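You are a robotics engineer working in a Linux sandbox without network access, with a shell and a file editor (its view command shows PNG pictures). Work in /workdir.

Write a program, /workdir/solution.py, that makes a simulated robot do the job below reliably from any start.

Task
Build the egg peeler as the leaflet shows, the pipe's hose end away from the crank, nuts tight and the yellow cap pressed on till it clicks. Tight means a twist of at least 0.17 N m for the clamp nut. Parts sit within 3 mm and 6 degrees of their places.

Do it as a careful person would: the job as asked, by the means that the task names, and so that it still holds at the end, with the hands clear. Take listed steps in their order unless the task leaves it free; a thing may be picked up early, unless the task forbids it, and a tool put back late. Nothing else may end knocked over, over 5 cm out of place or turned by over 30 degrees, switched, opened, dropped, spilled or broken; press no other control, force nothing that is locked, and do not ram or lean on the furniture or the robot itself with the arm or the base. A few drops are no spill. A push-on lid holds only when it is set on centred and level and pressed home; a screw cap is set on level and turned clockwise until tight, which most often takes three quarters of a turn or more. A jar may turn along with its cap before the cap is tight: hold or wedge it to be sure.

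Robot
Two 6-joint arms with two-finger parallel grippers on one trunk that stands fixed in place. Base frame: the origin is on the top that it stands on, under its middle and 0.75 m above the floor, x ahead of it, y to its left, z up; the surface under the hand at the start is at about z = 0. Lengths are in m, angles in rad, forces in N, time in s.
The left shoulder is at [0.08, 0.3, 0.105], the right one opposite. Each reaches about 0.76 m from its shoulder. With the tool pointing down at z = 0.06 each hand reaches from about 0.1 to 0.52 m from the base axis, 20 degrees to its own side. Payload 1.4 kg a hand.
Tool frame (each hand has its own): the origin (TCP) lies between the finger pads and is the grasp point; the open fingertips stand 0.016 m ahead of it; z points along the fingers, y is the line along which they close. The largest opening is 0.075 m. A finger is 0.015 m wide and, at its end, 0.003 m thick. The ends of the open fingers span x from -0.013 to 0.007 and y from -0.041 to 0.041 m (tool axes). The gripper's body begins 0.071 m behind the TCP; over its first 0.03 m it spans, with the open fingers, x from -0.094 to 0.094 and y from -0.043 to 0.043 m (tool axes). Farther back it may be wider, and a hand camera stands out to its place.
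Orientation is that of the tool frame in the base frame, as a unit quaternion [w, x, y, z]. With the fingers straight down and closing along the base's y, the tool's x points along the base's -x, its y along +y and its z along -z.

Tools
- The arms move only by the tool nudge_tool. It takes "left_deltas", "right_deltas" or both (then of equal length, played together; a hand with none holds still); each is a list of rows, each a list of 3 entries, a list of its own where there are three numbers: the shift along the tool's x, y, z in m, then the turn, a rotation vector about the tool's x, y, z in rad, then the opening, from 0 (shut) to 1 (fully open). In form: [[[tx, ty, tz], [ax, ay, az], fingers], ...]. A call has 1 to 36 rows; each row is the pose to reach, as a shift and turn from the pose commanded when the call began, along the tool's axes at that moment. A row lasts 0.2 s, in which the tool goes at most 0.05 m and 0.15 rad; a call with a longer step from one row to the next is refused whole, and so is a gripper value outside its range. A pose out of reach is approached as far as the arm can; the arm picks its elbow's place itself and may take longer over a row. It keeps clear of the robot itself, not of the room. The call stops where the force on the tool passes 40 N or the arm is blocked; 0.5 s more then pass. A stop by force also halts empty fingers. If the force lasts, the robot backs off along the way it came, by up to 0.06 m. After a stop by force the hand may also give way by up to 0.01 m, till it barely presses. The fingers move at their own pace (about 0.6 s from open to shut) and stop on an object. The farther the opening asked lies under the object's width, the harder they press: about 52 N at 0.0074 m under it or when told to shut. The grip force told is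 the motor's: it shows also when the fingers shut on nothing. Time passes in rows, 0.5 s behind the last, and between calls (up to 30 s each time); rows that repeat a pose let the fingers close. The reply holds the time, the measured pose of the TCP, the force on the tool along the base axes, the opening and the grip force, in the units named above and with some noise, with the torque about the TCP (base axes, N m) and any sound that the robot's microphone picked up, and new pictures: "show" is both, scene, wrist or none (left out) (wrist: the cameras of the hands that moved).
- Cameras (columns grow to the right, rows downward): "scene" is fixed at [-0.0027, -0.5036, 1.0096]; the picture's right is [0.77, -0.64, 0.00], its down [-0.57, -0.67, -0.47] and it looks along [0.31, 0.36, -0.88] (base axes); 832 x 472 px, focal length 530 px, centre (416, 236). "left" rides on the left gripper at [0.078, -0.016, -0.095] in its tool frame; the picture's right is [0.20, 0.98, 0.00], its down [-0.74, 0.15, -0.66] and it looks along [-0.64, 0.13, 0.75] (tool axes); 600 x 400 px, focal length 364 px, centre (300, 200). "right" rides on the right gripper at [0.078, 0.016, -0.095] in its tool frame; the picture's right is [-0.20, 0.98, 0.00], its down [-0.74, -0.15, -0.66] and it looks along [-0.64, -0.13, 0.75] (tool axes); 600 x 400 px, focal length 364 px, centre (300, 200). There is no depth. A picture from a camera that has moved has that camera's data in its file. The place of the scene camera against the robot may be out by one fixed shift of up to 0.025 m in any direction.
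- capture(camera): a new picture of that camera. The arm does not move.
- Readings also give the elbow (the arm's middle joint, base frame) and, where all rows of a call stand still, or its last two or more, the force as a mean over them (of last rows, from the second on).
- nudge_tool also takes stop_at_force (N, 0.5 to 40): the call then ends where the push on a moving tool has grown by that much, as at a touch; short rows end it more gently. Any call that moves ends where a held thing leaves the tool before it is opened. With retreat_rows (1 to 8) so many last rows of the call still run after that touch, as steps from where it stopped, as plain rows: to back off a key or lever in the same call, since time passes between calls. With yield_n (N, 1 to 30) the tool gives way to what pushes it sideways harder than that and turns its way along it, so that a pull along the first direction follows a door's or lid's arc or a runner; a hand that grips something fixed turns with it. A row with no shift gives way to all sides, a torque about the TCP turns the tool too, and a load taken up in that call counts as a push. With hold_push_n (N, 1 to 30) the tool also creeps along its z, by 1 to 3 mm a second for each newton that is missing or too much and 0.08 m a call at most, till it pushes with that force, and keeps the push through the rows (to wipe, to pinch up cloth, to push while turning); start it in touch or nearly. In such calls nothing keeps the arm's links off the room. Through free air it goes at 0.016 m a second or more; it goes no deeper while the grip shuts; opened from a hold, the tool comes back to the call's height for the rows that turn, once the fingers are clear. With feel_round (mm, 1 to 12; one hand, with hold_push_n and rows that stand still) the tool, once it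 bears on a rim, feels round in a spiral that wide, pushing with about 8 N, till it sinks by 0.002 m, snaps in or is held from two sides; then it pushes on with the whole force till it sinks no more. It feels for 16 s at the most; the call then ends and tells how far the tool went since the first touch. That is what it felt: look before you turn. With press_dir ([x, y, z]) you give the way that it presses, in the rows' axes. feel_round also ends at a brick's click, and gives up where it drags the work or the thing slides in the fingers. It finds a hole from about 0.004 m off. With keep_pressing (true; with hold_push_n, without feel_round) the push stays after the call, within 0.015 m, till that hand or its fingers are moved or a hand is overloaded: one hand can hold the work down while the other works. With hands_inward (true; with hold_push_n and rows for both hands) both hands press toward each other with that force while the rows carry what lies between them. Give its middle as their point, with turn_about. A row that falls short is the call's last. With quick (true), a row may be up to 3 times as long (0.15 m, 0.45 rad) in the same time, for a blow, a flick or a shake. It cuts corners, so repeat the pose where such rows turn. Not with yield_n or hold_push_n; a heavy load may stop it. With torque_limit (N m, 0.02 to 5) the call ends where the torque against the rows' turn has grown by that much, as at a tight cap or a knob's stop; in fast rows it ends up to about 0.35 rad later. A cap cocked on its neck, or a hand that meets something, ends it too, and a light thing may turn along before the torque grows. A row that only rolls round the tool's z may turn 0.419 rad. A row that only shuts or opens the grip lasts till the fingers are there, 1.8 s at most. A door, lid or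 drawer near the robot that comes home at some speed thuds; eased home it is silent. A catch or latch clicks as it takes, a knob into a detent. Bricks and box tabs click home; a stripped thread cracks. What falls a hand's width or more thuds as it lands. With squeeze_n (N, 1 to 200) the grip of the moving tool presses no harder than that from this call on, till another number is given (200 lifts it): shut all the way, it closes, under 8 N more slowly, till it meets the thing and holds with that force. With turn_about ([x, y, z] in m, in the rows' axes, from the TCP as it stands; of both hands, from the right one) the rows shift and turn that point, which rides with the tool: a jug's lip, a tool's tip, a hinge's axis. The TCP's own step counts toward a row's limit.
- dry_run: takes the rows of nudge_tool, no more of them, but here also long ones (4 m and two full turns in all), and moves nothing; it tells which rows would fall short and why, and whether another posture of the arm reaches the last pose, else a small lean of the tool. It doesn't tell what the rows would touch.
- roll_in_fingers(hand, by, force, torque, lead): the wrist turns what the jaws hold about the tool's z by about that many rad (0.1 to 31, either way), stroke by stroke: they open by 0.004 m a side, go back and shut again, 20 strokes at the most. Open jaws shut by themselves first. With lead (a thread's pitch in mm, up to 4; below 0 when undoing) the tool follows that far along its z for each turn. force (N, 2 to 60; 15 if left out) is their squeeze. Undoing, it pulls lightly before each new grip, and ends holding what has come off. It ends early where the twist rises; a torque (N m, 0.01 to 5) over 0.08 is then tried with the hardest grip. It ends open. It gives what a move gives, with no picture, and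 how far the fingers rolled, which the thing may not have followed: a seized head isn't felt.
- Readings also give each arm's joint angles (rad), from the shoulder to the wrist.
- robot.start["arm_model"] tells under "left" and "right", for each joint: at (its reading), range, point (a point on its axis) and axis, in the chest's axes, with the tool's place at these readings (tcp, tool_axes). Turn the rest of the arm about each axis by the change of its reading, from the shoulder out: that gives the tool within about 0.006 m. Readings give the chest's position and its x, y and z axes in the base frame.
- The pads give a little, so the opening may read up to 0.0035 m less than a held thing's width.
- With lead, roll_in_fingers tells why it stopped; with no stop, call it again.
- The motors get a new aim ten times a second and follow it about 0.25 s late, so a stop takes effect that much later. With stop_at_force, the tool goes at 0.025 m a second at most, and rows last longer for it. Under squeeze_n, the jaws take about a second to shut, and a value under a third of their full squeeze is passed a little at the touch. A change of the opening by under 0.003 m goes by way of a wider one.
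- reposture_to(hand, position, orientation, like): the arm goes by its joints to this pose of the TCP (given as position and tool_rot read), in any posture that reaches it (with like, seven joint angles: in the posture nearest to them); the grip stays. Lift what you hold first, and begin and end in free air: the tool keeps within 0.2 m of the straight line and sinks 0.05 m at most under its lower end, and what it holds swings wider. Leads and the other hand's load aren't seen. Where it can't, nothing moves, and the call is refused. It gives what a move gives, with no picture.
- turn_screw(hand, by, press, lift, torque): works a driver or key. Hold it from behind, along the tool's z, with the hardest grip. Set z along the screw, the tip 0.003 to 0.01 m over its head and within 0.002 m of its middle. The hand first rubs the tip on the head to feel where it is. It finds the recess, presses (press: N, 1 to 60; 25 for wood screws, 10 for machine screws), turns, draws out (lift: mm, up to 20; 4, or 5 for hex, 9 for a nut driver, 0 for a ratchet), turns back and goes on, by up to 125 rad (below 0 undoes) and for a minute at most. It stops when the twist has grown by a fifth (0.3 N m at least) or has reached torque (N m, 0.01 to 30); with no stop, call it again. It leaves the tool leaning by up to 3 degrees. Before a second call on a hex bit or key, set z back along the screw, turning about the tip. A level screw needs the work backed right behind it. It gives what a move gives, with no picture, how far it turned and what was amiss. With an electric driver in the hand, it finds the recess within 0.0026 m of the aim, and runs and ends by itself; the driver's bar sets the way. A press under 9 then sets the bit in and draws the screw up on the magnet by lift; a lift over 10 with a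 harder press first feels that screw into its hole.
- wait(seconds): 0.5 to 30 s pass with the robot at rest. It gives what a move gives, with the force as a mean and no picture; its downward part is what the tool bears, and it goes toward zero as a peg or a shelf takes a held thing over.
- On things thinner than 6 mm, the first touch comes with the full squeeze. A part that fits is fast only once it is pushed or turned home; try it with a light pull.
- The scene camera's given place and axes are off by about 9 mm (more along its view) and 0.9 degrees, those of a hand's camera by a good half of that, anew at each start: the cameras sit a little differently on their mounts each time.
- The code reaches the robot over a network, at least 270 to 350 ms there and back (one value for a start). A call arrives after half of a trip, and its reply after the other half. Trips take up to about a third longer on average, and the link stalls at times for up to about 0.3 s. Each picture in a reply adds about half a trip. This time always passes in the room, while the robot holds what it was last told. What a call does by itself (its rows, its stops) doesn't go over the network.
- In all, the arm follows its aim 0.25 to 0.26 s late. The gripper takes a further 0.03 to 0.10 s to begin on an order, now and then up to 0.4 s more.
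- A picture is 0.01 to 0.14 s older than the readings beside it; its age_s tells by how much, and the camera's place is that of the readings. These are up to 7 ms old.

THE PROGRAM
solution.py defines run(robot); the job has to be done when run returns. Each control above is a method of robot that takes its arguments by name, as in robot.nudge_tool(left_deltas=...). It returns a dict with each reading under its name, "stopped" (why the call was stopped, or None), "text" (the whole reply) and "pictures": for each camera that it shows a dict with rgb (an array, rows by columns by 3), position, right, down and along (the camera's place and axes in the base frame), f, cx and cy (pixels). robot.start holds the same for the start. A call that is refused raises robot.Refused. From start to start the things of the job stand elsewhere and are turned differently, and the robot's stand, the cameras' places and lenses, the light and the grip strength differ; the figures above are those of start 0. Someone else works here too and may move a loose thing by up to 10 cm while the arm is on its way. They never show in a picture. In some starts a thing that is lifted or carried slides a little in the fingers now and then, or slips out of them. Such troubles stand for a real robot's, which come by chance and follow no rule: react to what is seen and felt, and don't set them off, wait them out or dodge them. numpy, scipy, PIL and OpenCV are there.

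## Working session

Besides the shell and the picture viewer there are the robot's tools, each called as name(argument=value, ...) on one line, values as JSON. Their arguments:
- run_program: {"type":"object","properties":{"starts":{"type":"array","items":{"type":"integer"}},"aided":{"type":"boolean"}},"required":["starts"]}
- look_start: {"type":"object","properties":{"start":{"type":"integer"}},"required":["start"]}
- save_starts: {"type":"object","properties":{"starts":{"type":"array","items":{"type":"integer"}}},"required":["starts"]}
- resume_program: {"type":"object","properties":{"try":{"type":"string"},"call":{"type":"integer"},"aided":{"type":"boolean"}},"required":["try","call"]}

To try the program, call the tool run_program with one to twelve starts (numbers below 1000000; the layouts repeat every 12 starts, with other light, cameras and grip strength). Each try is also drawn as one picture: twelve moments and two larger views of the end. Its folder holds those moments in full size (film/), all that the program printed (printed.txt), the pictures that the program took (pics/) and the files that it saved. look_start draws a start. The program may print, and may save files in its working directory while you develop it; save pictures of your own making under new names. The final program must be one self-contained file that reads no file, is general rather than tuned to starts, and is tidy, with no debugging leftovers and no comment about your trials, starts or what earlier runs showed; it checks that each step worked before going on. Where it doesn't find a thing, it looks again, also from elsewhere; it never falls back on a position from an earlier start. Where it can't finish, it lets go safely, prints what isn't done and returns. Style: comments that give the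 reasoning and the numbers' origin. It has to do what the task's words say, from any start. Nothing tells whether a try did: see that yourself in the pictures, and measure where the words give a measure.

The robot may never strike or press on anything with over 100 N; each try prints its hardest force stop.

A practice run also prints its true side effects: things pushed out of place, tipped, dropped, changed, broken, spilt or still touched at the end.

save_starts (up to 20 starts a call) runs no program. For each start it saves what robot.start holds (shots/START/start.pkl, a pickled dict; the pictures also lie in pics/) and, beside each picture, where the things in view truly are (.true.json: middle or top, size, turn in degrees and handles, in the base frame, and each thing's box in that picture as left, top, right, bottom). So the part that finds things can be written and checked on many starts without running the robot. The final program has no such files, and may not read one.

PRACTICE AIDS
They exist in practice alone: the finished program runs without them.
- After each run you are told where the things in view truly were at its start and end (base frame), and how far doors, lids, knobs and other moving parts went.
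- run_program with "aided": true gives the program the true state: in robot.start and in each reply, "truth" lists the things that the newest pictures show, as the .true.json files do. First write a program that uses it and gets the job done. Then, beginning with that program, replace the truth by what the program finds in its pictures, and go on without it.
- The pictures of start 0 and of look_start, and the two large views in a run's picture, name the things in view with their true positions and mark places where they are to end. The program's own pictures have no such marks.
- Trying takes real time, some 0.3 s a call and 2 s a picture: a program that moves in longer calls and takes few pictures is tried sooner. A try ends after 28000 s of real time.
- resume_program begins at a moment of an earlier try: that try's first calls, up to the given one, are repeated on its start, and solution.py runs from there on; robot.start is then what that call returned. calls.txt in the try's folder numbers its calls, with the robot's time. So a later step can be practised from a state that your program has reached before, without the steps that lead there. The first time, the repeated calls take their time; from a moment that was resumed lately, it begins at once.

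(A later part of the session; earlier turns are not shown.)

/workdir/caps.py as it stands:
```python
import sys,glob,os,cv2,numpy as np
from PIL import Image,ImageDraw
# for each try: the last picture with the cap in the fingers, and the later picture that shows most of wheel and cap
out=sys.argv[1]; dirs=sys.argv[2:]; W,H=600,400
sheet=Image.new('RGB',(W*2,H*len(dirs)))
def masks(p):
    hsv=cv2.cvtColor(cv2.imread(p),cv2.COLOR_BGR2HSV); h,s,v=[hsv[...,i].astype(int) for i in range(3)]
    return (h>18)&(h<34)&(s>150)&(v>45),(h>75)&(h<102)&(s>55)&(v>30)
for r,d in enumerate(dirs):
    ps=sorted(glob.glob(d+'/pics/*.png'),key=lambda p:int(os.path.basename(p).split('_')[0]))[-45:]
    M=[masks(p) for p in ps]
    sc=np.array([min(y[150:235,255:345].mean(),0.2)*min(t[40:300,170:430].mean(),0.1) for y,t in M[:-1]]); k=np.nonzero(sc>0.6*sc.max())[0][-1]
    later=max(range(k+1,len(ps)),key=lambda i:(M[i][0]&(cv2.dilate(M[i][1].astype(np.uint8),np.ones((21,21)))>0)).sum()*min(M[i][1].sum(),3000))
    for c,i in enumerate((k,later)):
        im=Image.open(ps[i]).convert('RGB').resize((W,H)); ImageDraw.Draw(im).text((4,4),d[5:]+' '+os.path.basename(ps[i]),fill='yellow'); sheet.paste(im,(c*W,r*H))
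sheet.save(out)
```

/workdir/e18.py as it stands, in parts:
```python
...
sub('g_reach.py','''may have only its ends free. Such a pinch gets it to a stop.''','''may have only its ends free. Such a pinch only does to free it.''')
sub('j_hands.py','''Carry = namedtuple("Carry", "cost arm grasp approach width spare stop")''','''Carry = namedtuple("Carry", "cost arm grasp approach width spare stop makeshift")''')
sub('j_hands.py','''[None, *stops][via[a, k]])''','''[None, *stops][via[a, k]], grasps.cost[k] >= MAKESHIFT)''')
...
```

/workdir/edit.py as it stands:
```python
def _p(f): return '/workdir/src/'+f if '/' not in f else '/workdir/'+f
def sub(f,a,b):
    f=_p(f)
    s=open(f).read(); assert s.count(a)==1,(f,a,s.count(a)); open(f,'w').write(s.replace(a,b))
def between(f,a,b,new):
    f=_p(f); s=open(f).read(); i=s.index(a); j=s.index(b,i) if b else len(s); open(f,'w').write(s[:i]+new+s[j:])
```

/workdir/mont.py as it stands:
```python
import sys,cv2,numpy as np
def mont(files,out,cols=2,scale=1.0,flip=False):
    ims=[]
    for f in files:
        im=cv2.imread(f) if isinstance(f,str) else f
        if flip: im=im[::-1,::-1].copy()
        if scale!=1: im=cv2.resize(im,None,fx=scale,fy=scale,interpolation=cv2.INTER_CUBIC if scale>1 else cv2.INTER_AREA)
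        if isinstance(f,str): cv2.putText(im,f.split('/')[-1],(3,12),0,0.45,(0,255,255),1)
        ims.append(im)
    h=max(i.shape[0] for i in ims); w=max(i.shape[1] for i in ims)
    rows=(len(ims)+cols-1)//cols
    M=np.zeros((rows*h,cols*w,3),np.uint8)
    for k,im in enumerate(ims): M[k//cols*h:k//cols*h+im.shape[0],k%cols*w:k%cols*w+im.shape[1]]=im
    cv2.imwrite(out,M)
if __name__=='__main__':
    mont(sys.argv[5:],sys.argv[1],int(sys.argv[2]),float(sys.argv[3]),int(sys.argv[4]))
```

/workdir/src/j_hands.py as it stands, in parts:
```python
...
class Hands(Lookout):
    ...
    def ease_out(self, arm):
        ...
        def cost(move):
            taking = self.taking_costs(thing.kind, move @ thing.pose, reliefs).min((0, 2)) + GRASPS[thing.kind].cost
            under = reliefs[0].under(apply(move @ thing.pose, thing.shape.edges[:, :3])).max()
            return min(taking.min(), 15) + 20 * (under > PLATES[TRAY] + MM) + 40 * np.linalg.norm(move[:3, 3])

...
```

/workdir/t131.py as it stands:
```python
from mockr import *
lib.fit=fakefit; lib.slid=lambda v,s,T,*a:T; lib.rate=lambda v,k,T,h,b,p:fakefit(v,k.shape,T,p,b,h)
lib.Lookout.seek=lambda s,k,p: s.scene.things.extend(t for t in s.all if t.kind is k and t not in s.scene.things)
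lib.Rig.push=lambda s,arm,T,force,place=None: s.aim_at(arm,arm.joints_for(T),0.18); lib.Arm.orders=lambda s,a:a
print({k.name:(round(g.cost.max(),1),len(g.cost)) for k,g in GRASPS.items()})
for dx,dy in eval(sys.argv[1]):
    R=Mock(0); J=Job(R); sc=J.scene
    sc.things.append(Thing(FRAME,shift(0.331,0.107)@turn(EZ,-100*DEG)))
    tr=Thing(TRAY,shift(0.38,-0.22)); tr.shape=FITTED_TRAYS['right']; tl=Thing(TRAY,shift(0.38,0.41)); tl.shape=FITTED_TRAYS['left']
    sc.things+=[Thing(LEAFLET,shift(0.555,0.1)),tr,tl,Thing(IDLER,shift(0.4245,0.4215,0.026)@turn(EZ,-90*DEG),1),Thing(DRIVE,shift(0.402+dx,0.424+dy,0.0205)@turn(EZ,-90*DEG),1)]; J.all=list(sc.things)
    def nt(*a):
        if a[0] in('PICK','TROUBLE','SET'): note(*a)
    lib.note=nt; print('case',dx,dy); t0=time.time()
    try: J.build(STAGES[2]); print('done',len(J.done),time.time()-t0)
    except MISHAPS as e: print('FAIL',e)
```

```bash
cd /workdir; python - <<'EOF'
from edit import *
sub('j_hands.py','+ 40 * np.linalg.norm(move[:3, 3])','+ 120 * np.linalg.norm(move[:3, 3])')
EOF
python build.py | tail -4; (timeout 60 python t131.py "[(0,0.02)]" > /tmp/o1.txt 2>&1 &  timeout 60 python t131.py "[(0,-0.015)]" > /tmp/o2.txt 2>&1; wait); tail -qn3 /tmp/o1.txt /tmp/o2.txt | cut -c1-120; diff final.py final_042.py; awk 'length>120' final.py; cp final.py solution.py; cp final.py final_044.py
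```

```text
UNUSED local outline eye
UNUSED local hides eye
UNDEFINED set()
2829 lines
PICK drive roller left 14.00 [402. 444.  20.5] [-84.  0.  8.] [ -0.  0. -10.] [200. 40. 13.]
PICK drive roller left 0.25 [341.9 444.  20.5] [10. 0. 8.] [ -0. -0. -10.] False
done 1 17.679147481918335
PICK drive roller left 14.61 [402. 409.  20.5] [118.6  0.  10.5] [-0. -1.7 -9.8] [300. 400. 21.]
PICK drive roller left 2.67 [391.9 409.  20.5] [ 6. -2.8 10.6] [ 2.6 0. -9.7] False
done 1 18.38420867919922
1053d1052
<         self.proof = 0.0  # for a nut: how clear the sight was that last showed it to lie the other way up
1423,1426d1421
< # A roller that lies against something may have only its ends free. Such a pinch only does to free it.
< MAKESHIFT = 9
< ROLLER_ENDS = pinches(EY, 8, [(86, 0, 0)], MAKESHIFT, 6) + pinches(EY, 8, [(-86, 0, 0)], MAKESHIFT + 1, 6)
< 
1431,1433c1426,1427
<     DRIVE: pinches(EY, 24, [(x, 0, 0) for x in (8, -6, 22, -20, 36)]) + ROLLER_ENDS
<     + pinches(EY, 17, [(122.5, 0, 0)], MAKESHIFT + 1),
<     IDLER: pinches(EY, 24, [(x, 0, 0) for x in (4, -10, 18, -24, 32)]) + ROLLER_ENDS,
---
>     DRIVE: pinches(EY, 24, [(x, 0, 0) for x in (8, -6, 22, -20, 36)]),
>     IDLER: pinches(EY, 24, [(x, 0, 0) for x in (4, -10, 18, -24, 32)]),
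2067c2061
< Carry = namedtuple("Carry", "cost arm grasp approach width spare stop makeshift")
---
> Carry = namedtuple("Carry", "cost arm grasp approach width spare stop")
2077,2079c2071,2073
<     """How clearly (over 0, if at all) a nut that is taken to lie at T shows the other face than it then
<     should. Its hole is countersunk on the underside, from a radius of 3.1 mm to 4.3. There, that face
<     has an edge at least half as strong as the hole's, and the upper face mostly under a fifth."""
---
>     """Whether a nut that is taken to lie at T clearly shows the other face than it then should. Its
>     hole is countersunk on the underside, from a radius of 3.1 mm to 4.3. There, that face has
>     an edge at least half as strong as the hole's, and the upper face at most a fifth."""
2087,2089c2081
<     if abs(facing) < 0.6 or edges.max() < 0.15:
<         return 0.0
<     return (edges[-3:].max() - 0.36 * edges[:3].max()) * np.sign(facing)
---
>     return abs(facing) > 0.6 and edges.max() > 0.15 and (edges[-3:].max() > 0.36 * edges[:3].max()) == (facing > 0)
2175d2166
<         onward[:, grasps.cost >= MAKESHIFT] = np.inf
2193c2184
<                      grasps.width[k], grasps.spare[k], [None, *stops][via[a, k]], grasps.cost[k] >= MAKESHIFT)
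---
>                      grasps.width[k], grasps.spare[k], [None, *stops][via[a, k]])
2252,2254c2243,2244
<             proof = wrong_face(view, T) if thing.kind is NUT and match.score > 0.5 else 0.0
<             if proof > 1.2 * thing.proof:  # a dim or blurred picture can't overturn a clearer one
<                 thing.pose, thing.proof = T @ turn(EX, np.pi), proof
---
>             if thing.kind is NUT and match.score > 0.5 and wrong_face(view, T):
>                 thing.pose = T @ turn(EX, np.pi)
2294d2283
<         T, proof = thing.pose @ carry.grasp, thing.proof
2296,2299c2285,2286
<             if thing.proof == proof:  # it may only show badly from here
<                 arm.setbacks.append(T)
<             raise Trouble(f"the {thing.kind.name} does not lie as it did")
<         T, thing.proof = thing.pose @ carry.grasp, 0.0
---
>             raise Trouble(f"the {thing.kind.name} has moved")
>         T = thing.pose @ carry.grasp
2380,2396d2366
<     def ease_out(self, arm):
<         """A roller that is held by its end would droop on a carry. So it is only put a little aside,
<         where it lies on nothing and is easiest to take by its middle."""
<         thing, reliefs = arm.load, [self.relief(other) for other in self.arms]
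< 
<         def cost(move):
<             taking = self.taking_costs(thing.kind, move @ thing.pose, reliefs).min((0, 2)) + GRASPS[thing.kind].cost
<             under = reliefs[0].under(apply(move @ thing.pose, thing.shape.edges[:, :3])).max()
<             return min(taking.min(), 15) + 20 * (under > PLATES[TRAY] + MM) + 120 * np.linalg.norm(move[:3, 3])
< 
<         side = unit(np.cross(thing.pose[:3, 0], EZ))
<         T = min((shift(*way * far * MM * side) for way in BOTH for far in (7, 10, 13, 17, 24, 40, 60)), key=cost)
<         self.settle(arm, shift(z=0.025) @ T @ arm.taken_at, 2 * MM)
<         self.sink(arm, T @ arm.taken_at, 7 * MM)
<         self.regrasps += 1
<         self.let_go(arm)
< 
2741,2742d2710
<             if carry.makeshift:
<                 return self.ease_out(carry.arm)
```

```bash
cd /workdir; cat > e042.txt <<'EOF'
114: peeler frame middle [0.329, -0.121, 0.053], turned 38.0 degrees; shell pan middle [0.296, -0.145, 0.03], turned -142.0 degrees; bearing block middle [0.23, -0.196, 0.063], turned -142.0 degrees; bearing block middle [0.366, -0.093, 0.063], turned -142.0 degrees; drive roller middle [0.317, -0.147, 0.063], turned 37.0 degrees; idle roller middle [0.292, -0.133, 0.063], turned 37.0 degrees; spray pipe middle [0.286, -0.152, 0.132], turned 38.0 degrees; bearing clamp middle [0.23, -0.196, 0.108], turned -142.0 degrees; side guard middle [0.319, -0.172, 0.081], turned 38.0 degrees; bearing clamp middle [0.365, -0.092, 0.108], turned -142.0 degrees; side guard middle [0.276, -0.118, 0.081], turned 37.0 degrees; crank wheel middle [0.426, -0.062, 0.094], turned 38.0 degrees; clamp nut middle [0.393, -0.13, 0.093], turned 158.0 degrees; clamp nut middle [0.259, -0.234, 0.093], turned -124.0 degrees; clamp nut middle [0.201, -0.16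, 0.093], turned -61.0 degrees; clamp nut middle [0.336, -0.056, 0.093], turned 59.0 degrees
108: peeler frame middle [0.383, 0.065, 0.053], turned 176.0 degrees; shell pan middle [0.423, 0.063, 0.03], turned 176.0 degrees; bearing block middle [0.338, 0.069, 0.063], turned 176.0 degrees; bearing block middle [0.507, 0.058, 0.063], turned -4.0 degrees; drive roller middle [0.41, 0.077, 0.063], turned 176.0 degrees; idle roller middle [0.42, 0.051, 0.063], turned 176.0 degrees; spray pipe middle [0.438, 0.061, 0.132], turned 176.0 degrees; bearing clamp middle [0.508, 0.056, 0.108], turned 175.0 degrees; side guard middle [0.426, 0.097, 0.081], turned 176.0 degrees; bearing clamp middle [0.337, 0.068, 0.108], turned 176.0 degrees; side guard middle [0.42, 0.028, 0.081], turned 176.0 degrees; crank wheel middle [0.271, 0.086, 0.094], turned 176.0 degrees; clamp nut middle [0.335, 0.021, 0.093], turned 79.0 degrees; clamp nut middle [0.341, 0.115, 0.093], turned -5.0 degrees; clamp nut middle [0.504, 0.01, 0.093], turned -4.0 degrees; clamp nut middle [0.511, 0.104, 0.093], turned 62.0 degrees
EOF
(timeout 100 python mockr.py q 21 > /tmp/m0.txt 2>&1 & python ends.py e042.txt; python caps.py /tmp/c.png runs/042_start114 runs/042_start108; wc -c runs/042_start1{14,08}/printed.txt; wait); cat /tmp/m0.txt
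```

```text
114 n 15 worst 2.4 block(1.2,-0.8,0.0;0d) pipe(1.9,1.4,0.0;0d) | unlisted ['spacer', 'spindle cap']
108 n 15 worst 2.1 idle(-1.5,-1.4,0.5;-0d) pipe(-0.2,0.5,0.0;-0d) | unlisted ['spacer', 'spindle cap']
0 runs/042_start114/printed.txt
0 runs/042_start108/printed.txt
0 total
== 21 stand 0.05 x 0.364 frame [35.  7.] 159 | panL0 bloL0 bloL4 rolL0 rolL5 claL0 claR1 nutL2 tl135 nutR2 tr128 nutR2 tr135 nutL3 tl105 guaR1 guaL8 spaR1 wheR5> wheL1 capR3 pipL3 | cpu 70
```

run_program(starts=[121,122,111,112])

```text
start 121: the program ran to its end; ended at 4159 s after 1445 calls; force stops 0; side effects: none; picture: runs/044_start121/film.png
truly, at the start (base frame, m): peeler frame middle [0.33, -0.005, 0.053], turned -90.0 degrees; shell pan middle [0.162, 0.427, 0.018], turned 47.0 degrees; bearing block middle [0.171, 0.212, 0.018], turned -123.0 degrees; bearing block middle [0.449, 0.077, 0.013], turned 178.0 degrees; drive roller middle [0.353, 0.309, 0.026], turned -88.0 degrees; idle roller middle [0.408, 0.322, 0.026], turned -88.0 degrees; spray pipe middle [0.465, 0.318, 0.028], turned -88.0 degrees; bearing clamp middle [0.352, -0.307, 0.04], turned 117.0 degrees; side guard middle [0.435, -0.27, 0.031], turned -90.0 degrees; bearing clamp middle [0.09, -0.423, 0.032], turned 176.0 degrees; side guard middle [0.49, -0.27, 0.031], turned -90.0 degrees; spacer middle [0.25, -0.245, 0.021], turned 12.0 degrees; crank wheel middle [0.413, -0.432, 0.028], turned 55.0 degrees; clamp nut middle [0.442, -0.083, 0.007], turned 15.0 degrees; clamp nut middle [0.09, 0.031, 0.007], turned 93.0 degrees; clamp nut middle [0.15, -0.233, 0.007], turned -126.0 degrees
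truly, at the end (base frame, m): peeler frame middle [0.329, -0.005, 0.053], turned -90.0 degrees; shell pan middle [0.329, 0.036, 0.03], turned -90.0 degrees; bearing block middle [0.329, 0.12, 0.063], turned -90.0 degrees; bearing block middle [0.33, -0.05, 0.063], turned -90.0 degrees; drive roller middle [0.316, 0.022, 0.063], turned -90.0 degrees; idle roller middle [0.342, 0.033, 0.063], turned -90.0 degrees; spray pipe middle [0.329, 0.049, 0.132], turned -90.0 degrees; bearing clamp middle [0.33, -0.049, 0.108], turned 90.0 degrees; side guard middle [0.294, 0.034, 0.081], turned 90.0 degrees; bearing clamp middle [0.329, 0.12, 0.108], turned 90.0 degrees; side guard middle [0.365, 0.034, 0.081], turned 90.0 degrees; crank wheel middle [0.317, -0.118, 0.094], turned -90.0 degrees; clamp nut middle [0.282, 0.12, 0.093], turned -132.0 degrees; clamp nut middle [0.377, -0.05, 0.093], turned -81.0 degrees; clamp nut middle [0.283, -0.05, 0.093], turned 1.0 degrees; clamp nut middle [0.376, 0.12, 0.093], turned -178.0 degrees

start 122: the program ran to its end; ended at 2335 s after 892 calls; force stops 0; side effects: none; picture: runs/044_start122/film.png
truly, at the start (base frame, m): peeler frame middle [0.331, 0.107, 0.053], turned -100.0 degrees; shell pan middle [0.27, 0.375, 0.022], turned 39.0 degrees; bearing block middle [0.368, 0.578, 0.013], turned 95.0 degrees; bearing block middle [0.131, 0.153, 0.013], turned 131.0 degrees; drive roller middle [0.369, 0.408, 0.026], turned -90.0 degrees; idle roller middle [0.424, 0.418, 0.026], turned -90.0 degrees; spray pipe middle [0.569, 0.449, 0.009], turned 103.0 degrees; bearing clamp middle [0.315, -0.399, 0.032], turned -61.0 degrees; side guard middle [0.435, -0.17, 0.031], turned -90.0 degrees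; bearing clamp middle [0.146, -0.013, 0.032], turned 169.0 degrees; side guard middle [0.49, -0.17, 0.031], turned -90.0 degrees; spacer middle [0.34, -0.103, 0.021], turned -84.0 degrees; crank wheel middle [0.501, -0.381, 0.024], turned 43.0 degrees; clamp nut middle [0.383, -0.149, 0.015], turned 29.0 degrees; clamp nut middle [0.21, -0.161, 0.011], turned 3.0 degrees; clamp nut middle [0.295, -0.206, 0.015], turned 171.0 degrees
truly, at the end (base frame, m): peeler frame middle [0.33, 0.107, 0.053], turned -100.0 degrees; shell pan middle [0.336, 0.148, 0.03], turned -100.0 degrees; bearing block middle [0.321, 0.063, 0.063], turned 80.0 degrees; bearing block middle [0.35, 0.23, 0.063], turned -100.0 degrees; drive roller middle [0.321, 0.134, 0.063], turned -100.0 degrees; idle roller middle [0.349, 0.149, 0.063], turned 80.0 degrees; spray pipe middle [0.338, 0.16, 0.132], turned -100.0 degrees; bearing clamp middle [0.321, 0.062, 0.108], turned 80.0 degrees; side guard middle [0.371, 0.141, 0.081], turned -99.0 degrees; bearing clamp middle [0.35, 0.23, 0.108], turned -100.0 degrees; side guard middle [0.302, 0.153, 0.081], turned -100.0 degrees; crank wheel middle [0.298, -0.002, 0.094], turned -99.0 degrees; clamp nut middle [0.305, 0.238, 0.093], turned 54.0 degrees; clamp nut middle [0.397, 0.222, 0.093], turned 74.0 degrees; clamp nut middle [0.368, 0.055, 0.093], turned -178.0 degrees; clamp nut middle [0.276, 0.071, 0.093], turned -49.0 degrees

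start 111: the program ran to its end; ended at 2825 s after 1109 calls; force stops 0; side effects: none; picture: runs/044_start111/film.png
truly, at the start (base frame, m): peeler frame middle [0.452, -0.1, 0.053], turned 94.0 degrees; shell pan middle [0.263, 0.173, 0.022], turned -17.0 degrees; bearing block middle [0.256, 0.049, 0.018], turned 167.0 degrees; bearing block middle [0.111, -0.133, 0.013], turned 66.0 degrees; drive roller middle [0.369, 0.208, 0.026], turned -90.0 degrees; idle roller middle [0.424, 0.219, 0.026], turned -90.0 degrees; spray pipe middle [0.481, 0.213, 0.028], turned -90.0 degrees; bearing clamp middle [0.277, -0.105, 0.032], turned 140.0 degrees; side guard middle [0.435, -0.37, 0.031], turned -90.0 degrees; side guard middle [0.49, -0.37, 0.031], turned -90.0 degrees; spacer middle [0.192, -0.421, 0.01], turned 78.0 degrees; crank wheel middle [0.321, -0.398, 0.028], turned -83.0 degrees; clamp nut middle [0.378, -0.606, 0.007], turned -161.0 degrees; clamp nut middle [0.343, -0.563, 0.011], turned 177.0 degrees; clamp nut middle [0.257, -0.584, 0.007], turned 70.0 degrees; clamp nut middle [0.301, -0.317, 0.015], turned -125.0 degrees
truly, at the end (base frame, m): peeler frame middle [0.452, -0.1, 0.053], turned 94.0 degrees; shell pan middle [0.453, -0.14, 0.03], turned 94.0 degrees; bearing block middle [0.459, -0.225, 0.063], turned 94.0 degrees; bearing block middle [0.448, -0.056, 0.063], turned -86.0 degrees; drive roller middle [0.466, -0.124, 0.063], turned 94.0 degrees; idle roller middle [0.441, -0.14, 0.063], turned 94.0 degrees; spray pipe middle [0.456, -0.154, 0.132], turned 93.0 degrees; bearing clamp middle [0.46, -0.225, 0.108], turned 93.0 degrees; side guard middle [0.489, -0.138, 0.081], turned -86.0 degrees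; bearing clamp middle [0.45, -0.055, 0.108], turned 94.0 degrees; side guard middle [0.419, -0.142, 0.081], turned -86.0 degrees; crank wheel middle [0.457, 0.013, 0.094], turned 91.0 degrees; clamp nut middle [0.402, -0.058, 0.093], turned 123.0 degrees; clamp nut middle [0.496, -0.052, 0.093], turned -41.0 degrees; clamp nut middle [0.506, -0.222, 0.093], turned -58.0 degrees; clamp nut middle [0.413, -0.228, 0.093], turned -144.0 degrees

start 112: the program ran to its end; ended at 2519 s after 1008 calls; force stops 0; side effects: none; picture: runs/044_start112/film.png
truly, at the start (base frame, m): peeler frame middle [0.384, 0.002, 0.053], turned 107.0 degrees; shell pan middle [0.19, 0.279, 0.019], turned 111.0 degrees; bearing block middle [0.345, 0.471, 0.013], turned 87.0 degrees; bearing block middle [0.318, 0.248, 0.021], turned 0.0 degrees; drive roller middle [0.369, 0.308, 0.026], turned -90.0 degrees; idle roller middle [0.424, 0.319, 0.026], turned -90.0 degrees; spray pipe middle [0.481, 0.313, 0.028], turned -90.0 degrees; bearing clamp middle [0.185, -0.292, 0.032], turned 3.0 degrees; side guard middle [0.435, -0.27, 0.031], turned -90.0 degrees; bearing clamp middle [0.111, -0.471, 0.032], turned 164.0 degrees; side guard middle [0.49, -0.27, 0.031], turned -90.0 degrees; spacer middle [0.599, -0.247, 0.013], turned 178.0 degrees; crank wheel middle [0.409, -0.442, 0.028], turned 166.0 degrees; clamp nut middle [0.325, -0.23, 0.015], turned 145.0 degrees; clamp nut middle [0.245, 0.039, 0.007], turned -159.0 degrees; clamp nut middle [0.216, -0.496, 0.007], turned 178.0 degrees
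truly, at the end (base frame, m): peeler frame middle [0.383, 0.002, 0.053], turned 107.0 degrees; shell pan middle [0.394, -0.035, 0.03], turned 107.0 degrees; bearing block middle [0.369, 0.045, 0.063], turned 107.0 degrees; bearing block middle [0.42, -0.118, 0.063], turned 108.0 degrees; drive roller middle [0.403, -0.02, 0.063], turned 107.0 degrees; idle roller middle [0.381, -0.037, 0.063], turned 108.0 degrees; spray pipe middle [0.4, -0.051, 0.132], turned 108.0 degrees; bearing clamp middle [0.37, 0.044, 0.108], turned 107.0 degrees; side guard middle [0.361, -0.048, 0.081], turned -73.0 degrees; bearing clamp middle [0.421, -0.117, 0.108], turned -73.0 degrees; side guard middle [0.428, -0.027, 0.081], turned -73.0 degrees; crank wheel middle [0.361, 0.113, 0.094], turned 105.0 degrees; clamp nut middle [0.375, -0.132, 0.093], turned 142.0 degrees; clamp nut middle [0.414, 0.059, 0.093], turned 62.0 degrees; clamp nut middle [0.325, 0.031, 0.093], turned 128.0 degrees; clamp nut middle [0.465, -0.104, 0.093], turned 53.0 degrees
```

```bash
cd /workdir; cat > e044.txt <<'EOF'
121: peeler frame middle [0.329, -0.005, 0.053], turned -90.0 degrees; shell pan middle [0.329, 0.036, 0.03], turned -90.0 degrees; bearing block middle [0.329, 0.12, 0.063], turned -90.0 degrees; bearing block middle [0.33, -0.05, 0.063], turned -90.0 degrees; drive roller middle [0.316, 0.022, 0.063], turned -90.0 degrees; idle roller middle [0.342, 0.033, 0.063], turned -90.0 degrees; spray pipe middle [0.329, 0.049, 0.132], turned -90.0 degrees; bearing clamp middle [0.33, -0.049, 0.108], turned 90.0 degrees; side guard middle [0.294, 0.034, 0.081], turned 90.0 degrees; bearing clamp middle [0.329, 0.12, 0.108], turned 90.0 degrees; side guard middle [0.365, 0.034, 0.081], turned 90.0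 degrees; crank wheel middle [0.317, -0.118, 0.094], turned -90.0 degrees; clamp nut middle [0.282, 0.12, 0.093], turned -132.0 degrees; clamp nut middle [0.377, -0.05, 0.093], turned -81.0 degrees; clamp nut middle [0.283, -0.05, 0.093], turned 1.0 degrees; clamp nut middle [0.376, 0.12, 0.093], turned -178.0 degrees
122: peeler frame middle [0.33, 0.107, 0.053], turned -100.0 degrees; shell pan middle [0.336, 0.148, 0.03], turned -100.0 degrees; bearing block middle [0.321, 0.063, 0.063], turned 80.0 degrees; bearing block middle [0.35, 0.23, 0.063], turned -100.0 degrees; drive roller middle [0.321, 0.134, 0.063], turned -100.0 degrees; idle roller middle [0.349, 0.149, 0.063], turned 80.0 degrees; spray pipe middle [0.338, 0.16, 0.132], turned -100.0 degrees; bearing clamp middle [0.321, 0.062, 0.108], turned 80.0 degrees; side guard middle [0.371, 0.141, 0.081], turned -99.0 degrees; bearing clamp middle [0.35, 0.23, 0.108], turned -100.0 degrees; side guard middle [0.302, 0.153, 0.081], turned -100.0 degrees; crank wheel middle [0.298, -0.002, 0.094], turned -99.0 degrees; clamp nut middle [0.305, 0.238, 0.093], turned 54.0 degrees; clamp nut middle [0.397, 0.222, 0.093], turned 74.0 degrees; clamp nut middle [0.368, 0.055, 0.093], turned -178.0 degrees; clamp nut middle [0.276, 0.071, 0.093], turned -49.0 degrees
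111: peeler frame middle [0.452, -0.1, 0.053], turned 94.0 degrees; shell pan middle [0.453, -0.14, 0.03], turned 94.0 degrees; bearing block middle [0.459, -0.225, 0.063], turned 94.0 degrees; bearing block middle [0.448, -0.056, 0.063], turned -86.0 degrees; drive roller middle [0.466, -0.124, 0.063], turned 94.0 degrees; idle roller middle [0.441, -0.14, 0.063], turned 94.0 degrees; spray pipe middle [0.456, -0.154, 0.132], turned 93.0 degrees; bearing clamp middle [0.46, -0.225, 0.108], turned 93.0 degrees; side guard middle [0.489, -0.138, 0.081], turned -86.0 degrees; bearing clamp middle [0.45, -0.055, 0.108], turned 94.0 degrees; side guard middle [0.419, -0.142, 0.081], turned -86.0 degrees; crank wheel middle [0.457, 0.013, 0.094], turned 91.0 degrees; clamp nut middle [0.402, -0.058, 0.093], turned 123.0 degrees; clamp nut middle [0.496, -0.052, 0.093], turned -41.0 degrees; clamp nut middle [0.506, -0.222, 0.093], turned -58.0 degrees; clamp nut middle [0.413, -0.228, 0.093], turned -144.0 degrees
112: peeler frame middle [0.383, 0.002, 0.053], turned 107.0 degrees; shell pan middle [0.394, -0.035, 0.03], turned 107.0 degrees; bearing block middle [0.369, 0.045, 0.063], turned 107.0 degrees; bearing block middle [0.42, -0.118, 0.063], turned 108.0 degrees; drive roller middle [0.403, -0.02, 0.063], turned 107.0 degrees; idle roller middle [0.381, -0.037, 0.063], turned 108.0 degrees; spray pipe middle [0.4, -0.051, 0.132], turned 108.0 degrees; bearing clamp middle [0.37, 0.044, 0.108], turned 107.0 degrees; side guard middle [0.361, -0.048, 0.081], turned -73.0 degrees; bearing clamp middle [0.421, -0.117, 0.108], turned -73.0 degrees; side guard middle [0.428, -0.027, 0.081], turned -73.0 degrees; crank wheel middle [0.361, 0.113, 0.094], turned 105.0 degrees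; clamp nut middle [0.375, -0.132, 0.093], turned 142.0 degrees; clamp nut middle [0.414, 0.059, 0.093], turned 62.0 degrees; clamp nut middle [0.325, 0.031, 0.093], turned 128.0 degrees; clamp nut middle [0.465, -0.104, 0.093], turned 53.0 degrees
EOF
python ends.py e044.txt; P=runs/044_start122/pics; ls $P | grep png | sort -n | awk -F_ '$1>160 && $1<330' | tr '\n' ' '; python mont.py /tmp/a.png 5 0.5 1 $(ls $P/*.png | awk -F'[/_]' '$5+0>160 && $5+0<320' | head -40); sed -n 144,285p src/f_scene.py
```

```text
121 n 15 worst 1.6 idle(-1.5,-0.4,0.5;-0d) pipe(1.0,-0.3,0.0;-0d) | unlisted ['spacer', 'spindle cap']
122 n 15 worst 8.2 pan(-1.4,-0.8,0.0;-0d) idle(-8.1,-1.2,0.5;180d) pipe(1.5,-0.9,0.0;-0d) | unlisted ['spacer', 'spindle cap']
111 n 15 worst 2.8 idle(-2.7,0.3,0.5;0d) pipe(1.0,-0.8,0.0;-1d) wheel(-0.5,0.8,0.0;-3d) | unlisted ['spacer', 'spindle cap']
112 n 15 worst 1.6 pan(1.6,0.3,0.0;-0d) pipe(-0.4,-0.7,0.0;1d) wheel(-0.3,1.0,0.0;-2d) | unlisted ['spacer', 'spindle cap']
167_left.png 172_left.png 175_left.png 178_left.png 182_left.png 186_left.png 194_left.png 196_left.png 198_left.png 205_left.png 207_left.png 214_left.png 216_left.png 218_left.png 221_left.png 223_left.png 225_left.png 228_left.png 234_left.png 241_left.png 243_left.png 250_left.png 252_left.png 258_left.png 260_left.png 263_left.png 266_left.png 271_left.png 283_left.png 285_left.png 290_left.png 296_left.png 300_left.png 305_right.png 307_right.png 309_right.png 313_right.png 323_right.png 326_right.png 
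    def first_fit(self, view, kind, T):
        """Bring a rough find down to its ground and fit it; parts also lean on edges and pegs."""
        if kind in PARTS:
            T = view.at_height(T, T[2, 3] + self.ground(T[:2, 3]))
            hiders = self.hiders(view, T, kind.radius, self.of(TRAY))
            return rate(view, kind, T, hiders, (3, 2, 1.3, 0.8), leeway(8, 3, 12, 10))
        return rate(view, kind, T, ROBOT_PARTS, (8, 5, 3, 1.5, 0.8), leeway(25, 1, 0.3, 8))

    def weigh(self, kind, T, views):
        """A thing at about T as all views together show it, with how well they bear it out."""
        total, information, pull = 0, leeway(20, 5, 15, 15), np.zeros(6)
        weight = 0.35 if kind.radius < 0.03 else 0.1  # a small shape fits by chance more easily
        body = apply(T, kind.shape.body)
        worths = [view.shows(body).mean() ** 2 * min(1, (0.4 / np.linalg.norm(T[:3, 3] - view.eye)) ** 3)
                  for view in views]
        for k in np.argsort(worths)[::-1][:min(5, np.count_nonzero(worths))]:
            view = views[k]
            hiders = self.hiders(view, T, kind.radius, self.of(TRAY)) if kind in PARTS else ROBOT_PARTS
            match = rate(view, kind, T, hiders, (4, 2.2, 1.2, 0.8), leeway(4, 3, 5, 4))
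            worth = match.share ** 2 * min(1, (0.4 / np.linalg.norm(T[:3, 3] - view.eye)) ** 3)
            total, weight = total + worth * match.score, weight + worth
            if match.score > 0.4:
                known = np.linalg.inv(np.linalg.inv(match.certainty + leeway(40, 40, 60, 60)) + view.errors(T))
                information, pull = information + known, pull + known @ gap_between(match.pose, T)
        T = nudged(T, np.linalg.solve(information, pull))
        return Thing(kind, T if kind in PARTS else laid_flat(T), total / weight)

    def refit(self, view, thing, reach, prior):
        """A known thing as one picture shows it, up to `reach` from where it was."""
        hiders = self.hiders(view, thing.pose, thing.kind.radius, [thing] + self.of(TRAY))
        starts = thing.pose, view.at_height(slid(view, thing.shape, thing.pose, reach, hiders), thing.place[2])
        return max((rate(view, thing.kind, T, hiders, (6, 4, 2.5, 1.5, 0.8), prior) for T in starts),
                   key=lambda match: match.score)

    def reconsider(self, thing, views):
        """The best that new views make of a known part. A long one fits nearly as well when it is
        shifted along itself, and a small round one when it is tipped, so these are tried too."""
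        kind, others = thing.kind, copy.copy(self)
        others.things = [other for other in self.things if other is not thing]

        def best(guesses):
            found = [others.weigh(kind, T, views) for T in guesses]
            return max(found, key=lambda new: new.belief + 0.015 * (new is found[0]) - (not others.has_room(new)))

        T = best([thing.pose] + [self.refit(view, thing, 0.03, leeway(6, 1, 4, 8)).pose for view in views]).pose
        guesses = [T @ shift(x * MM) for x in (-13, -6, 6, 13)] * bool(kind.long)
        if kind.radius < 0.03:
            tips = [(0, 0), *itertools.product(np.arange(0, 360, 45) * DEG, (35 * DEG, 90 * DEG))]
            guesses = [shift(*T[:3, 3]) @ turn(EZ, angle) @ turn(EY, tip) for angle, tip in tips]
        found = best([T] + guesses)
        level = pose(self.at_rest(kind, found.pose)[:3, :3], found.place)
        if kind.apart(level, found.pose) < 2 * MM:  # no more than pictures err by
            found.pose = level
        return found

    def follow_trays(self, views):
        """A tray that has been pushed is moved in the scene too, with what lies on it."""
        for tray in self.of(TRAY):
            match = max((self.first_fit(view, TRAY, tray.pose) for view in views),
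                        key=lambda match: match.score * match.share)
            if match.share < 0.3 or TRAY.apart(match.pose, tray.pose) < 5 * MM:
                continue
            moved = self.weigh(TRAY, match.pose, views)
            note("  tray", moved.belief, gap_between(moved.pose, tray.pose) * U)
            if moved.belief > 0.48 and TRAY.apart(moved.pose, tray.pose) > 6 * MM:
                push = moved.pose @ inv(tray.pose)
                for thing in [thing for thing in self.things if self.under(thing.place) is tray]:
                    thing.pose = push @ thing.pose

    def is_unexplained(self, view, kind, T):
        """Whether a picture shows other than known things where it has a rough find."""
        hiders = self.hiders(view, T, kind.radius, self.of(TRAY))
        return view.shows(apply(T, kind.shape.body), hiders).mean() > 0.35

    def candidates(self, kind, rest, views, overheads):
        rough = sorted(((score, T, overhead.view) for overhead in overheads
                        for score, T in overhead.search(kind, rest) if score > 0.28), key=lambda entry: -entry[0])
        rough = ((T, view) for _, T, view in rough if self.is_unexplained(view, kind, T))
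        tried, found = [], []
        for T, view in itertools.islice(rough, 10 + 8 * kind.count):
            if any(kind.apart(T, other) < 9 * MM for other in tried):
                continue
            match = self.first_fit(view, kind, T)
            if match.score > 0.33 and self.has_room(Thing(kind, match.pose)):
                found.append(self.weigh(kind, match.pose, views))
                tried += [T, found[-1].pose] * bool(match.score > 0.6)
        if kind is LEAFLET and found:  # its long edges fit as well when it is taken too far to one side
            T = max(found, key=lambda thing: thing.belief).pose
            found += [self.weigh(kind, T @ shift(y=y), views) for y in np.arange(-0.3, 0.31, 0.02)]
        return found

    def cradled(self, kind, views):
        places = [tray.pose @ shift(*np.array(place) * MM) @ turn(EZ, side * np.pi / 2)
                  for tray in self.of(TRAY) for place in CRADLED.get(kind, ()) for side in BOTH]
        return [self.weigh(kind, T, views) for T in places]

    def doubts(self, thing):
        return sum(other.kind is thing.kind and thing.overlaps(other) for other in self.mirages)

    def admit(self, found, least):
        for thing in sorted(found, key=lambda thing: -thing.belief):
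            if thing.belief > least + 0.13 * self.doubts(thing) and self.missing([thing.kind]) and self.has_room(thing):
                if thing.kind is TRAY:
                    thing.shape = FITTED_TRAYS["left" if thing.place[1] > 0 else "right"]
                self.things.append(thing)

    def find(self, kinds, views, overheads, least):
        """Add what is missing of these kinds and is borne out at least that well. Large things
        come first, so that none of their features is taken for a small thing, and the usual way
        of lying before the others."""
        doubtful = []
        for kind in sorted(self.missing(kinds), key=lambda kind: -kind.radius):
            found = self.cradled(kind, views)
            self.admit(found, max(least, CERTAIN))
            for rest in range(len(kind.rests)):
                if self.missing([kind]):
                    found += self.candidates(kind, rest, views, overheads)
                    self.admit(found, max(least, CERTAIN))
            doubtful += found
        self.admit(doubtful, least)

    def has_room(self, thing):
        if thing.kind in PARTS and any(np.mean(TRAY_RIM.depth(apply(inv(tray.pose) @ thing.pose, thing.shape.body))
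                                               > -2 * MM) > 0.45 for tray in self.of(TRAY)):
            return False
        solid = [other for other in self.things if other.kind is not TRAY or thing.kind is TRAY]
        return not any(thing.overlaps(other) for other in solid if not other.held)


def rate(view, kind, T, hiders, blurs, prior):
    """Fit a model and mark it down for as much of it as has the wrong colour."""
    match = fit(view, kind.shape, T, prior, blurs, hiders)
    body = apply(match.pose, kind.shape.body)
    body = body[view.shows(body, hiders)]
    colour = view.colour_at(body, kind.colour).mean() if len(body) > 2 else 0.5
    return match._replace(score=match.score * (0.4 + 0.6 * ramp(colour, 0, 0.6)))


CERTAIN = 0.56
```

View /tmp/a.png

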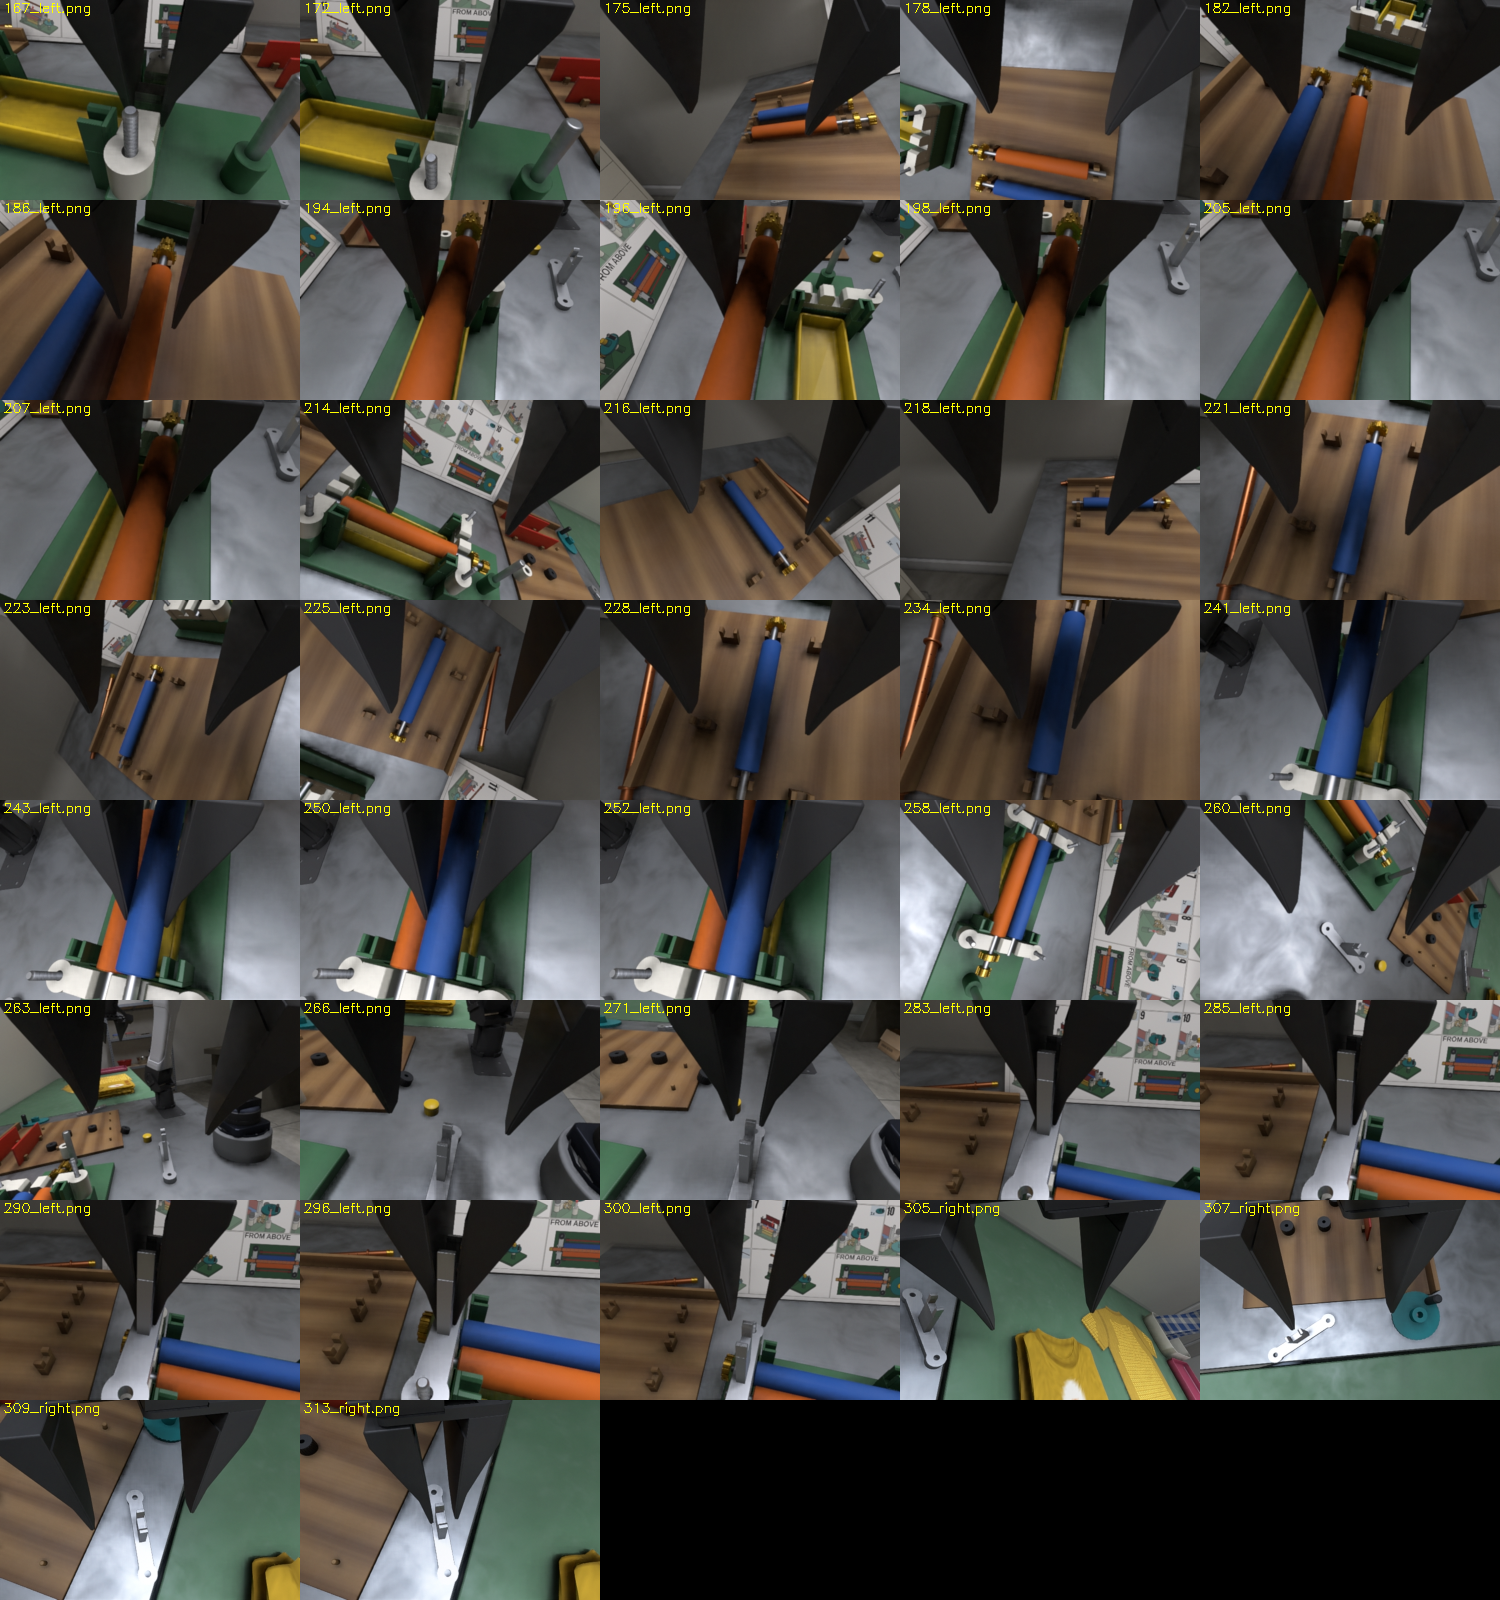

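```bash
cd /workdir; grep -n "def colour_at" -B32 -A14 src/c_vision.py | head -120; grep -n "COLOURS\|\"yellow\"" src/*.py; grep -n "^class View" -A32 src/c_vision.py; sed -n 68,80p src/b_models.py; sed -n 105,136p src/b_models.py; cat runs/044_start122/pics/216_left.json | head -c 600; ls runs/*/log.pkl | tail -32 | tr '\n' ' '
```

```text
128-                clear[clear] = ~shape.hides(apply(back, X[clear]), apply(back, self.eye), 0.7 * MM)
129-        return clear
130-
131-    def edges_of(self, shape, T, hiders=(), most=1200):
132-        """The shape's edge points that are in sight, and their share of those facing the camera."""
133-        eye = apply(inv(T), self.eye)
134-        edges = shape.outline(eye)
135-        framed = self.frames(apply(T, edges[:, :3]))
136-        edges = thinned(edges[framed], most)
137-        edges = edges[~shape.hides(edges[:, :3], eye)]
138-        clear = self.shows(apply(T, edges[:, :3]), hiders)
139-        return edges[clear], framed.mean() * clear.sum() / max(len(edges), 1)
140-
141-    def normals(self, X, tangents):
142-        """In the picture: unit normals of edges, and how little each edge is foreshortened."""
143-        X, tangents = self.local(X), tangents @ self.pose[:3, :3]
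144-        along = tangents[:, :2] - X[:, :2] / X[:, 2:] * tangents[:, 2:]
145-        length = np.linalg.norm(along, axis=1) + 1e-9
146-        return np.c_[-along[:, 1], along[:, 0]] / length[:, None], np.minimum(length, 1)
147-
148-    def crossings(self, uv, normal, reach):
149-        """Edges met along each normal: their offsets in pixels and their clearness, 0 to 1."""
150-        steps = np.arange(-reach, reach + 0.01, 0.5)
151-        us, vs = (np.float32(uv[:, [k]] + normal[:, [k]] * steps) for k in (0, 1))
152-        gx, gy = (cv2.remap(g, us, vs, cv2.INTER_LINEAR) for g in (self.gx, self.gy))
153-        along = ((gx * normal[:, 0, None, None] + gy * normal[:, 1, None, None]) ** 2).sum(2)
154-        g = np.sqrt(along) * (along / ((gx ** 2 + gy ** 2).sum(2) + 1e-9)) ** 2
155-        before, g, after = g[:, :-2], g[:, 1:-1], g[:, 2:]
156-        peak = (g > before) & (g >= after)
157-        vertex = (before - after) / np.minimum(before - 2 * g + after, -1e-9)
158-        return steps[1:-1] + 0.25 * np.where(peak, vertex, 0), peak * g ** 2 / (g ** 2 + 0.03 ** 2)
159-
160:    def colour_at(self, X, colour):
161-        uv = np.round(self.pixels(X)).astype(int)
162-        return likeness(self.image[uv[:, 1], uv[:, 0]], colour)
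163-
164-
165-def likeness(rgb, colour):
166-    """How well, from 0 to 1, pixels agree with a named colour."""
167-    a, b = (np.log((rgb[..., k] + 8) / (rgb[..., 1] + 8)) for k in (0, 2))
168-    saturation, grey = np.hypot(a, b), rgb.mean(axis=-1)
169-    if colour == "pale":
170-        return ramp(saturation, 0.36, 0.24) * ramp(grey, 35, 85)
171-    if colour == "dark":
172-        return ramp(saturation, 0.3, 0.18) * ramp(grey, 150, 100)
173-    hue, spread, least = HUES[colour]
174-    off = np.abs(wrap(np.arctan2(b, a) - hue * DEG)) / DEG
src/b_models.py:150:PAN = Kind("shell pan", pan_shape(), "yellow", flips=[EZ], weight=0.4)
src/b_models.py:160:CAP = Kind("spindle cap", cap_shape(), "yellow", 1, (EZ, EX), EZ)
src/c_vision.py:37:HUES = {"green": (-140, 28, 0.18), "yellow": (-80, 15, 0.42), "orange": (-46, 14, 0.68),
72:class View:
73-    """A picture of a hand camera, with the joint angles and the opening that it was taken at."""
74-
75-    def __init__(self, picture, arm, joints, gap):
76-        self.arm, self.joints, self.gap = arm, joints, gap
77-        self.focal = picture["f"]
78-        self.centre = np.array([picture["cx"], picture["cy"]]) - 0.5
79-        image = picture["rgb"].astype(np.float32)
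80-        self.height, self.width = image.shape[:2]
81-        # The table fills much of every picture and is grey: it gives the white balance.
82-        sample = image[::4, ::4].reshape(-1, 3) + 1
83-        grey = sample.mean(axis=1)
84-        plain = (np.ptp(sample, axis=1) < 0.25 * grey) & (grey > 50)
85-        if plain.sum() > 200:
86-            image /= np.median(sample[plain] / grey[plain, None], axis=0)
87-        self.image = image
88-        self.gx, self.gy = gradients(image)
89-        self.refresh()
90-
91-    def refresh(self):
92-        """Take the camera's place from the arm's present calibration."""
93-        self.tool = self.arm.true_tool(self.joints)
94-        self.pose = self.tool @ self.arm.mount
95-        self.eye = self.pose[:3, 3]
96-        self.fingers = fingers_at(self.tool, self.gap)
97-
98-    def local(self, X):
99-        return (X - self.eye) @ self.pose[:3, :3]
100-
101-    def pixels(self, X):
102-        X = self.local(X)
103-        return self.centre + self.focal * X[..., :2] / np.maximum(X[..., 2:], 1e-3)
104-
def pipe_shape():
    """Its origin is midway between the collars; the hose end is toward -x."""
    return Shape([shaft(6, (-112.1, 93.6)), shaft(6.65, (-123.7, -112.1), False)]
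                 + [shaft(9.2, (78 * s - 1.2, 78 * s + 1.2)) for s in BOTH])


def ring_shape(radius, height, hole):
    return Shape([post(0, 0, radius, (-height / 2, height / 2))],
                 [bore(0, 0, s * height / 2, hole) for s in BOTH])


def wheel_shape():
    """Its origin is on its axis, 10 mm over its underside; the handle is toward +x."""


def leaflet_shape():
    """An A3 sheet on a stand, leaning back by 29 degrees; the origin is under its lower edge."""
    return Shape([hull([(x + back, y, z) for x, z in ((0, 2), (147, 267)) for back in (0, 2) for y in (-210, 210)])])


class Kind:
    """A kind of thing. `ups` are the directions of its own that can point up when it lies loose;
    `spin` is the axis about which it is round, `flips` those of half turns that leave it alike.
    `facing` marks furnishings, which are set up with their front toward the robot. A `weight` (N)
    is given where it is enough to pull the arm down."""

    def __init__(self, name, shape, colour, count=1, ups=(EZ,), spin=None, flips=(), facing=False, weight=0.0):
        self.name, self.shape, self.colour, self.count = name, shape, colour, count
        self.spin, self.facing, self.weight = spin, facing, weight
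        self.twins = [np.eye(4)] + [turn(axis, np.pi) for axis in flips]
        self.radius = np.linalg.norm(shape.corners, axis=1).max()
        self.long = np.ptp(shape.corners[:, 0]) > 0.13  # a hand that holds it sees only one of its ends
        self.rests = [pose(swing(up, EZ), (0, 0, -(shape.corners @ unit(up)).min())) for up in ups]

    def nearest(self, T, other):
        """Of the poses that look just like T, the one that is turned least against `other`."""
        options = [T @ twin for twin in self.twins]
        if self.spin is not None:
            options = [pose(swing(other[:3, :3] @ self.spin, A[:3, :3] @ self.spin) @ other[:3, :3], A[:3, 3])
                       for A in options]
        return max(options, key=lambda A: np.trace(A[:3, :3].T @ other[:3, :3]))

    def lengthwise_as(self, T, other, point):
        """T, for a long thing shifted along itself till that point is as far along it as in `other`."""
        return T @ shift(self.long * apply(inv(T), point)[0] - self.long * apply(inv(other), point)[0])
{"position": [0.2365, 0.333, 0.2749], "right": [-0.7583, 0.569, -0.3181], "down": [0.2515, 0.7056, 0.6624], "along": [0.6014, 0.4224, -0.6782], "f": 364.0, "cx": 300.0, "cy": 200.0, "age_s": 0.095}runs/031_start16/log.pkl runs/031_start28/log.pkl runs/031_start4/log.pkl runs/032_start28/log.pkl runs/032_start3/log.pkl runs/032_start5/log.pkl runs/032_start8/log.pkl runs/033_start15/log.pkl runs/033_start20/log.pkl runs/033_start22/log.pkl runs/033_start23/log.pkl runs/034_start12/log.pkl runs/034_start14/log.pkl runs/034_start27/log.pkl runs/034_start32/log.pkl runs/035_start13/log.pkl runs/035_start18/log.pkl runs/035_start19/log.pkl runs/035_start21/log.pkl runs/037_start14/log.pkl runs/037_start18/log.pkl runs/037_start20/log.pkl runs/037_start28/log.pkl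 runs/038_start18/log.pkl runs/038_start19/log.pkl runs/038_start20/log.pkl runs/038_start27/log.pkl runs/041_start102/log.pkl runs/043_start1/log.pkl runs/043_start110/log.pkl runs/043_start8/log.pkl runs/043_start9/log.pkl 
```

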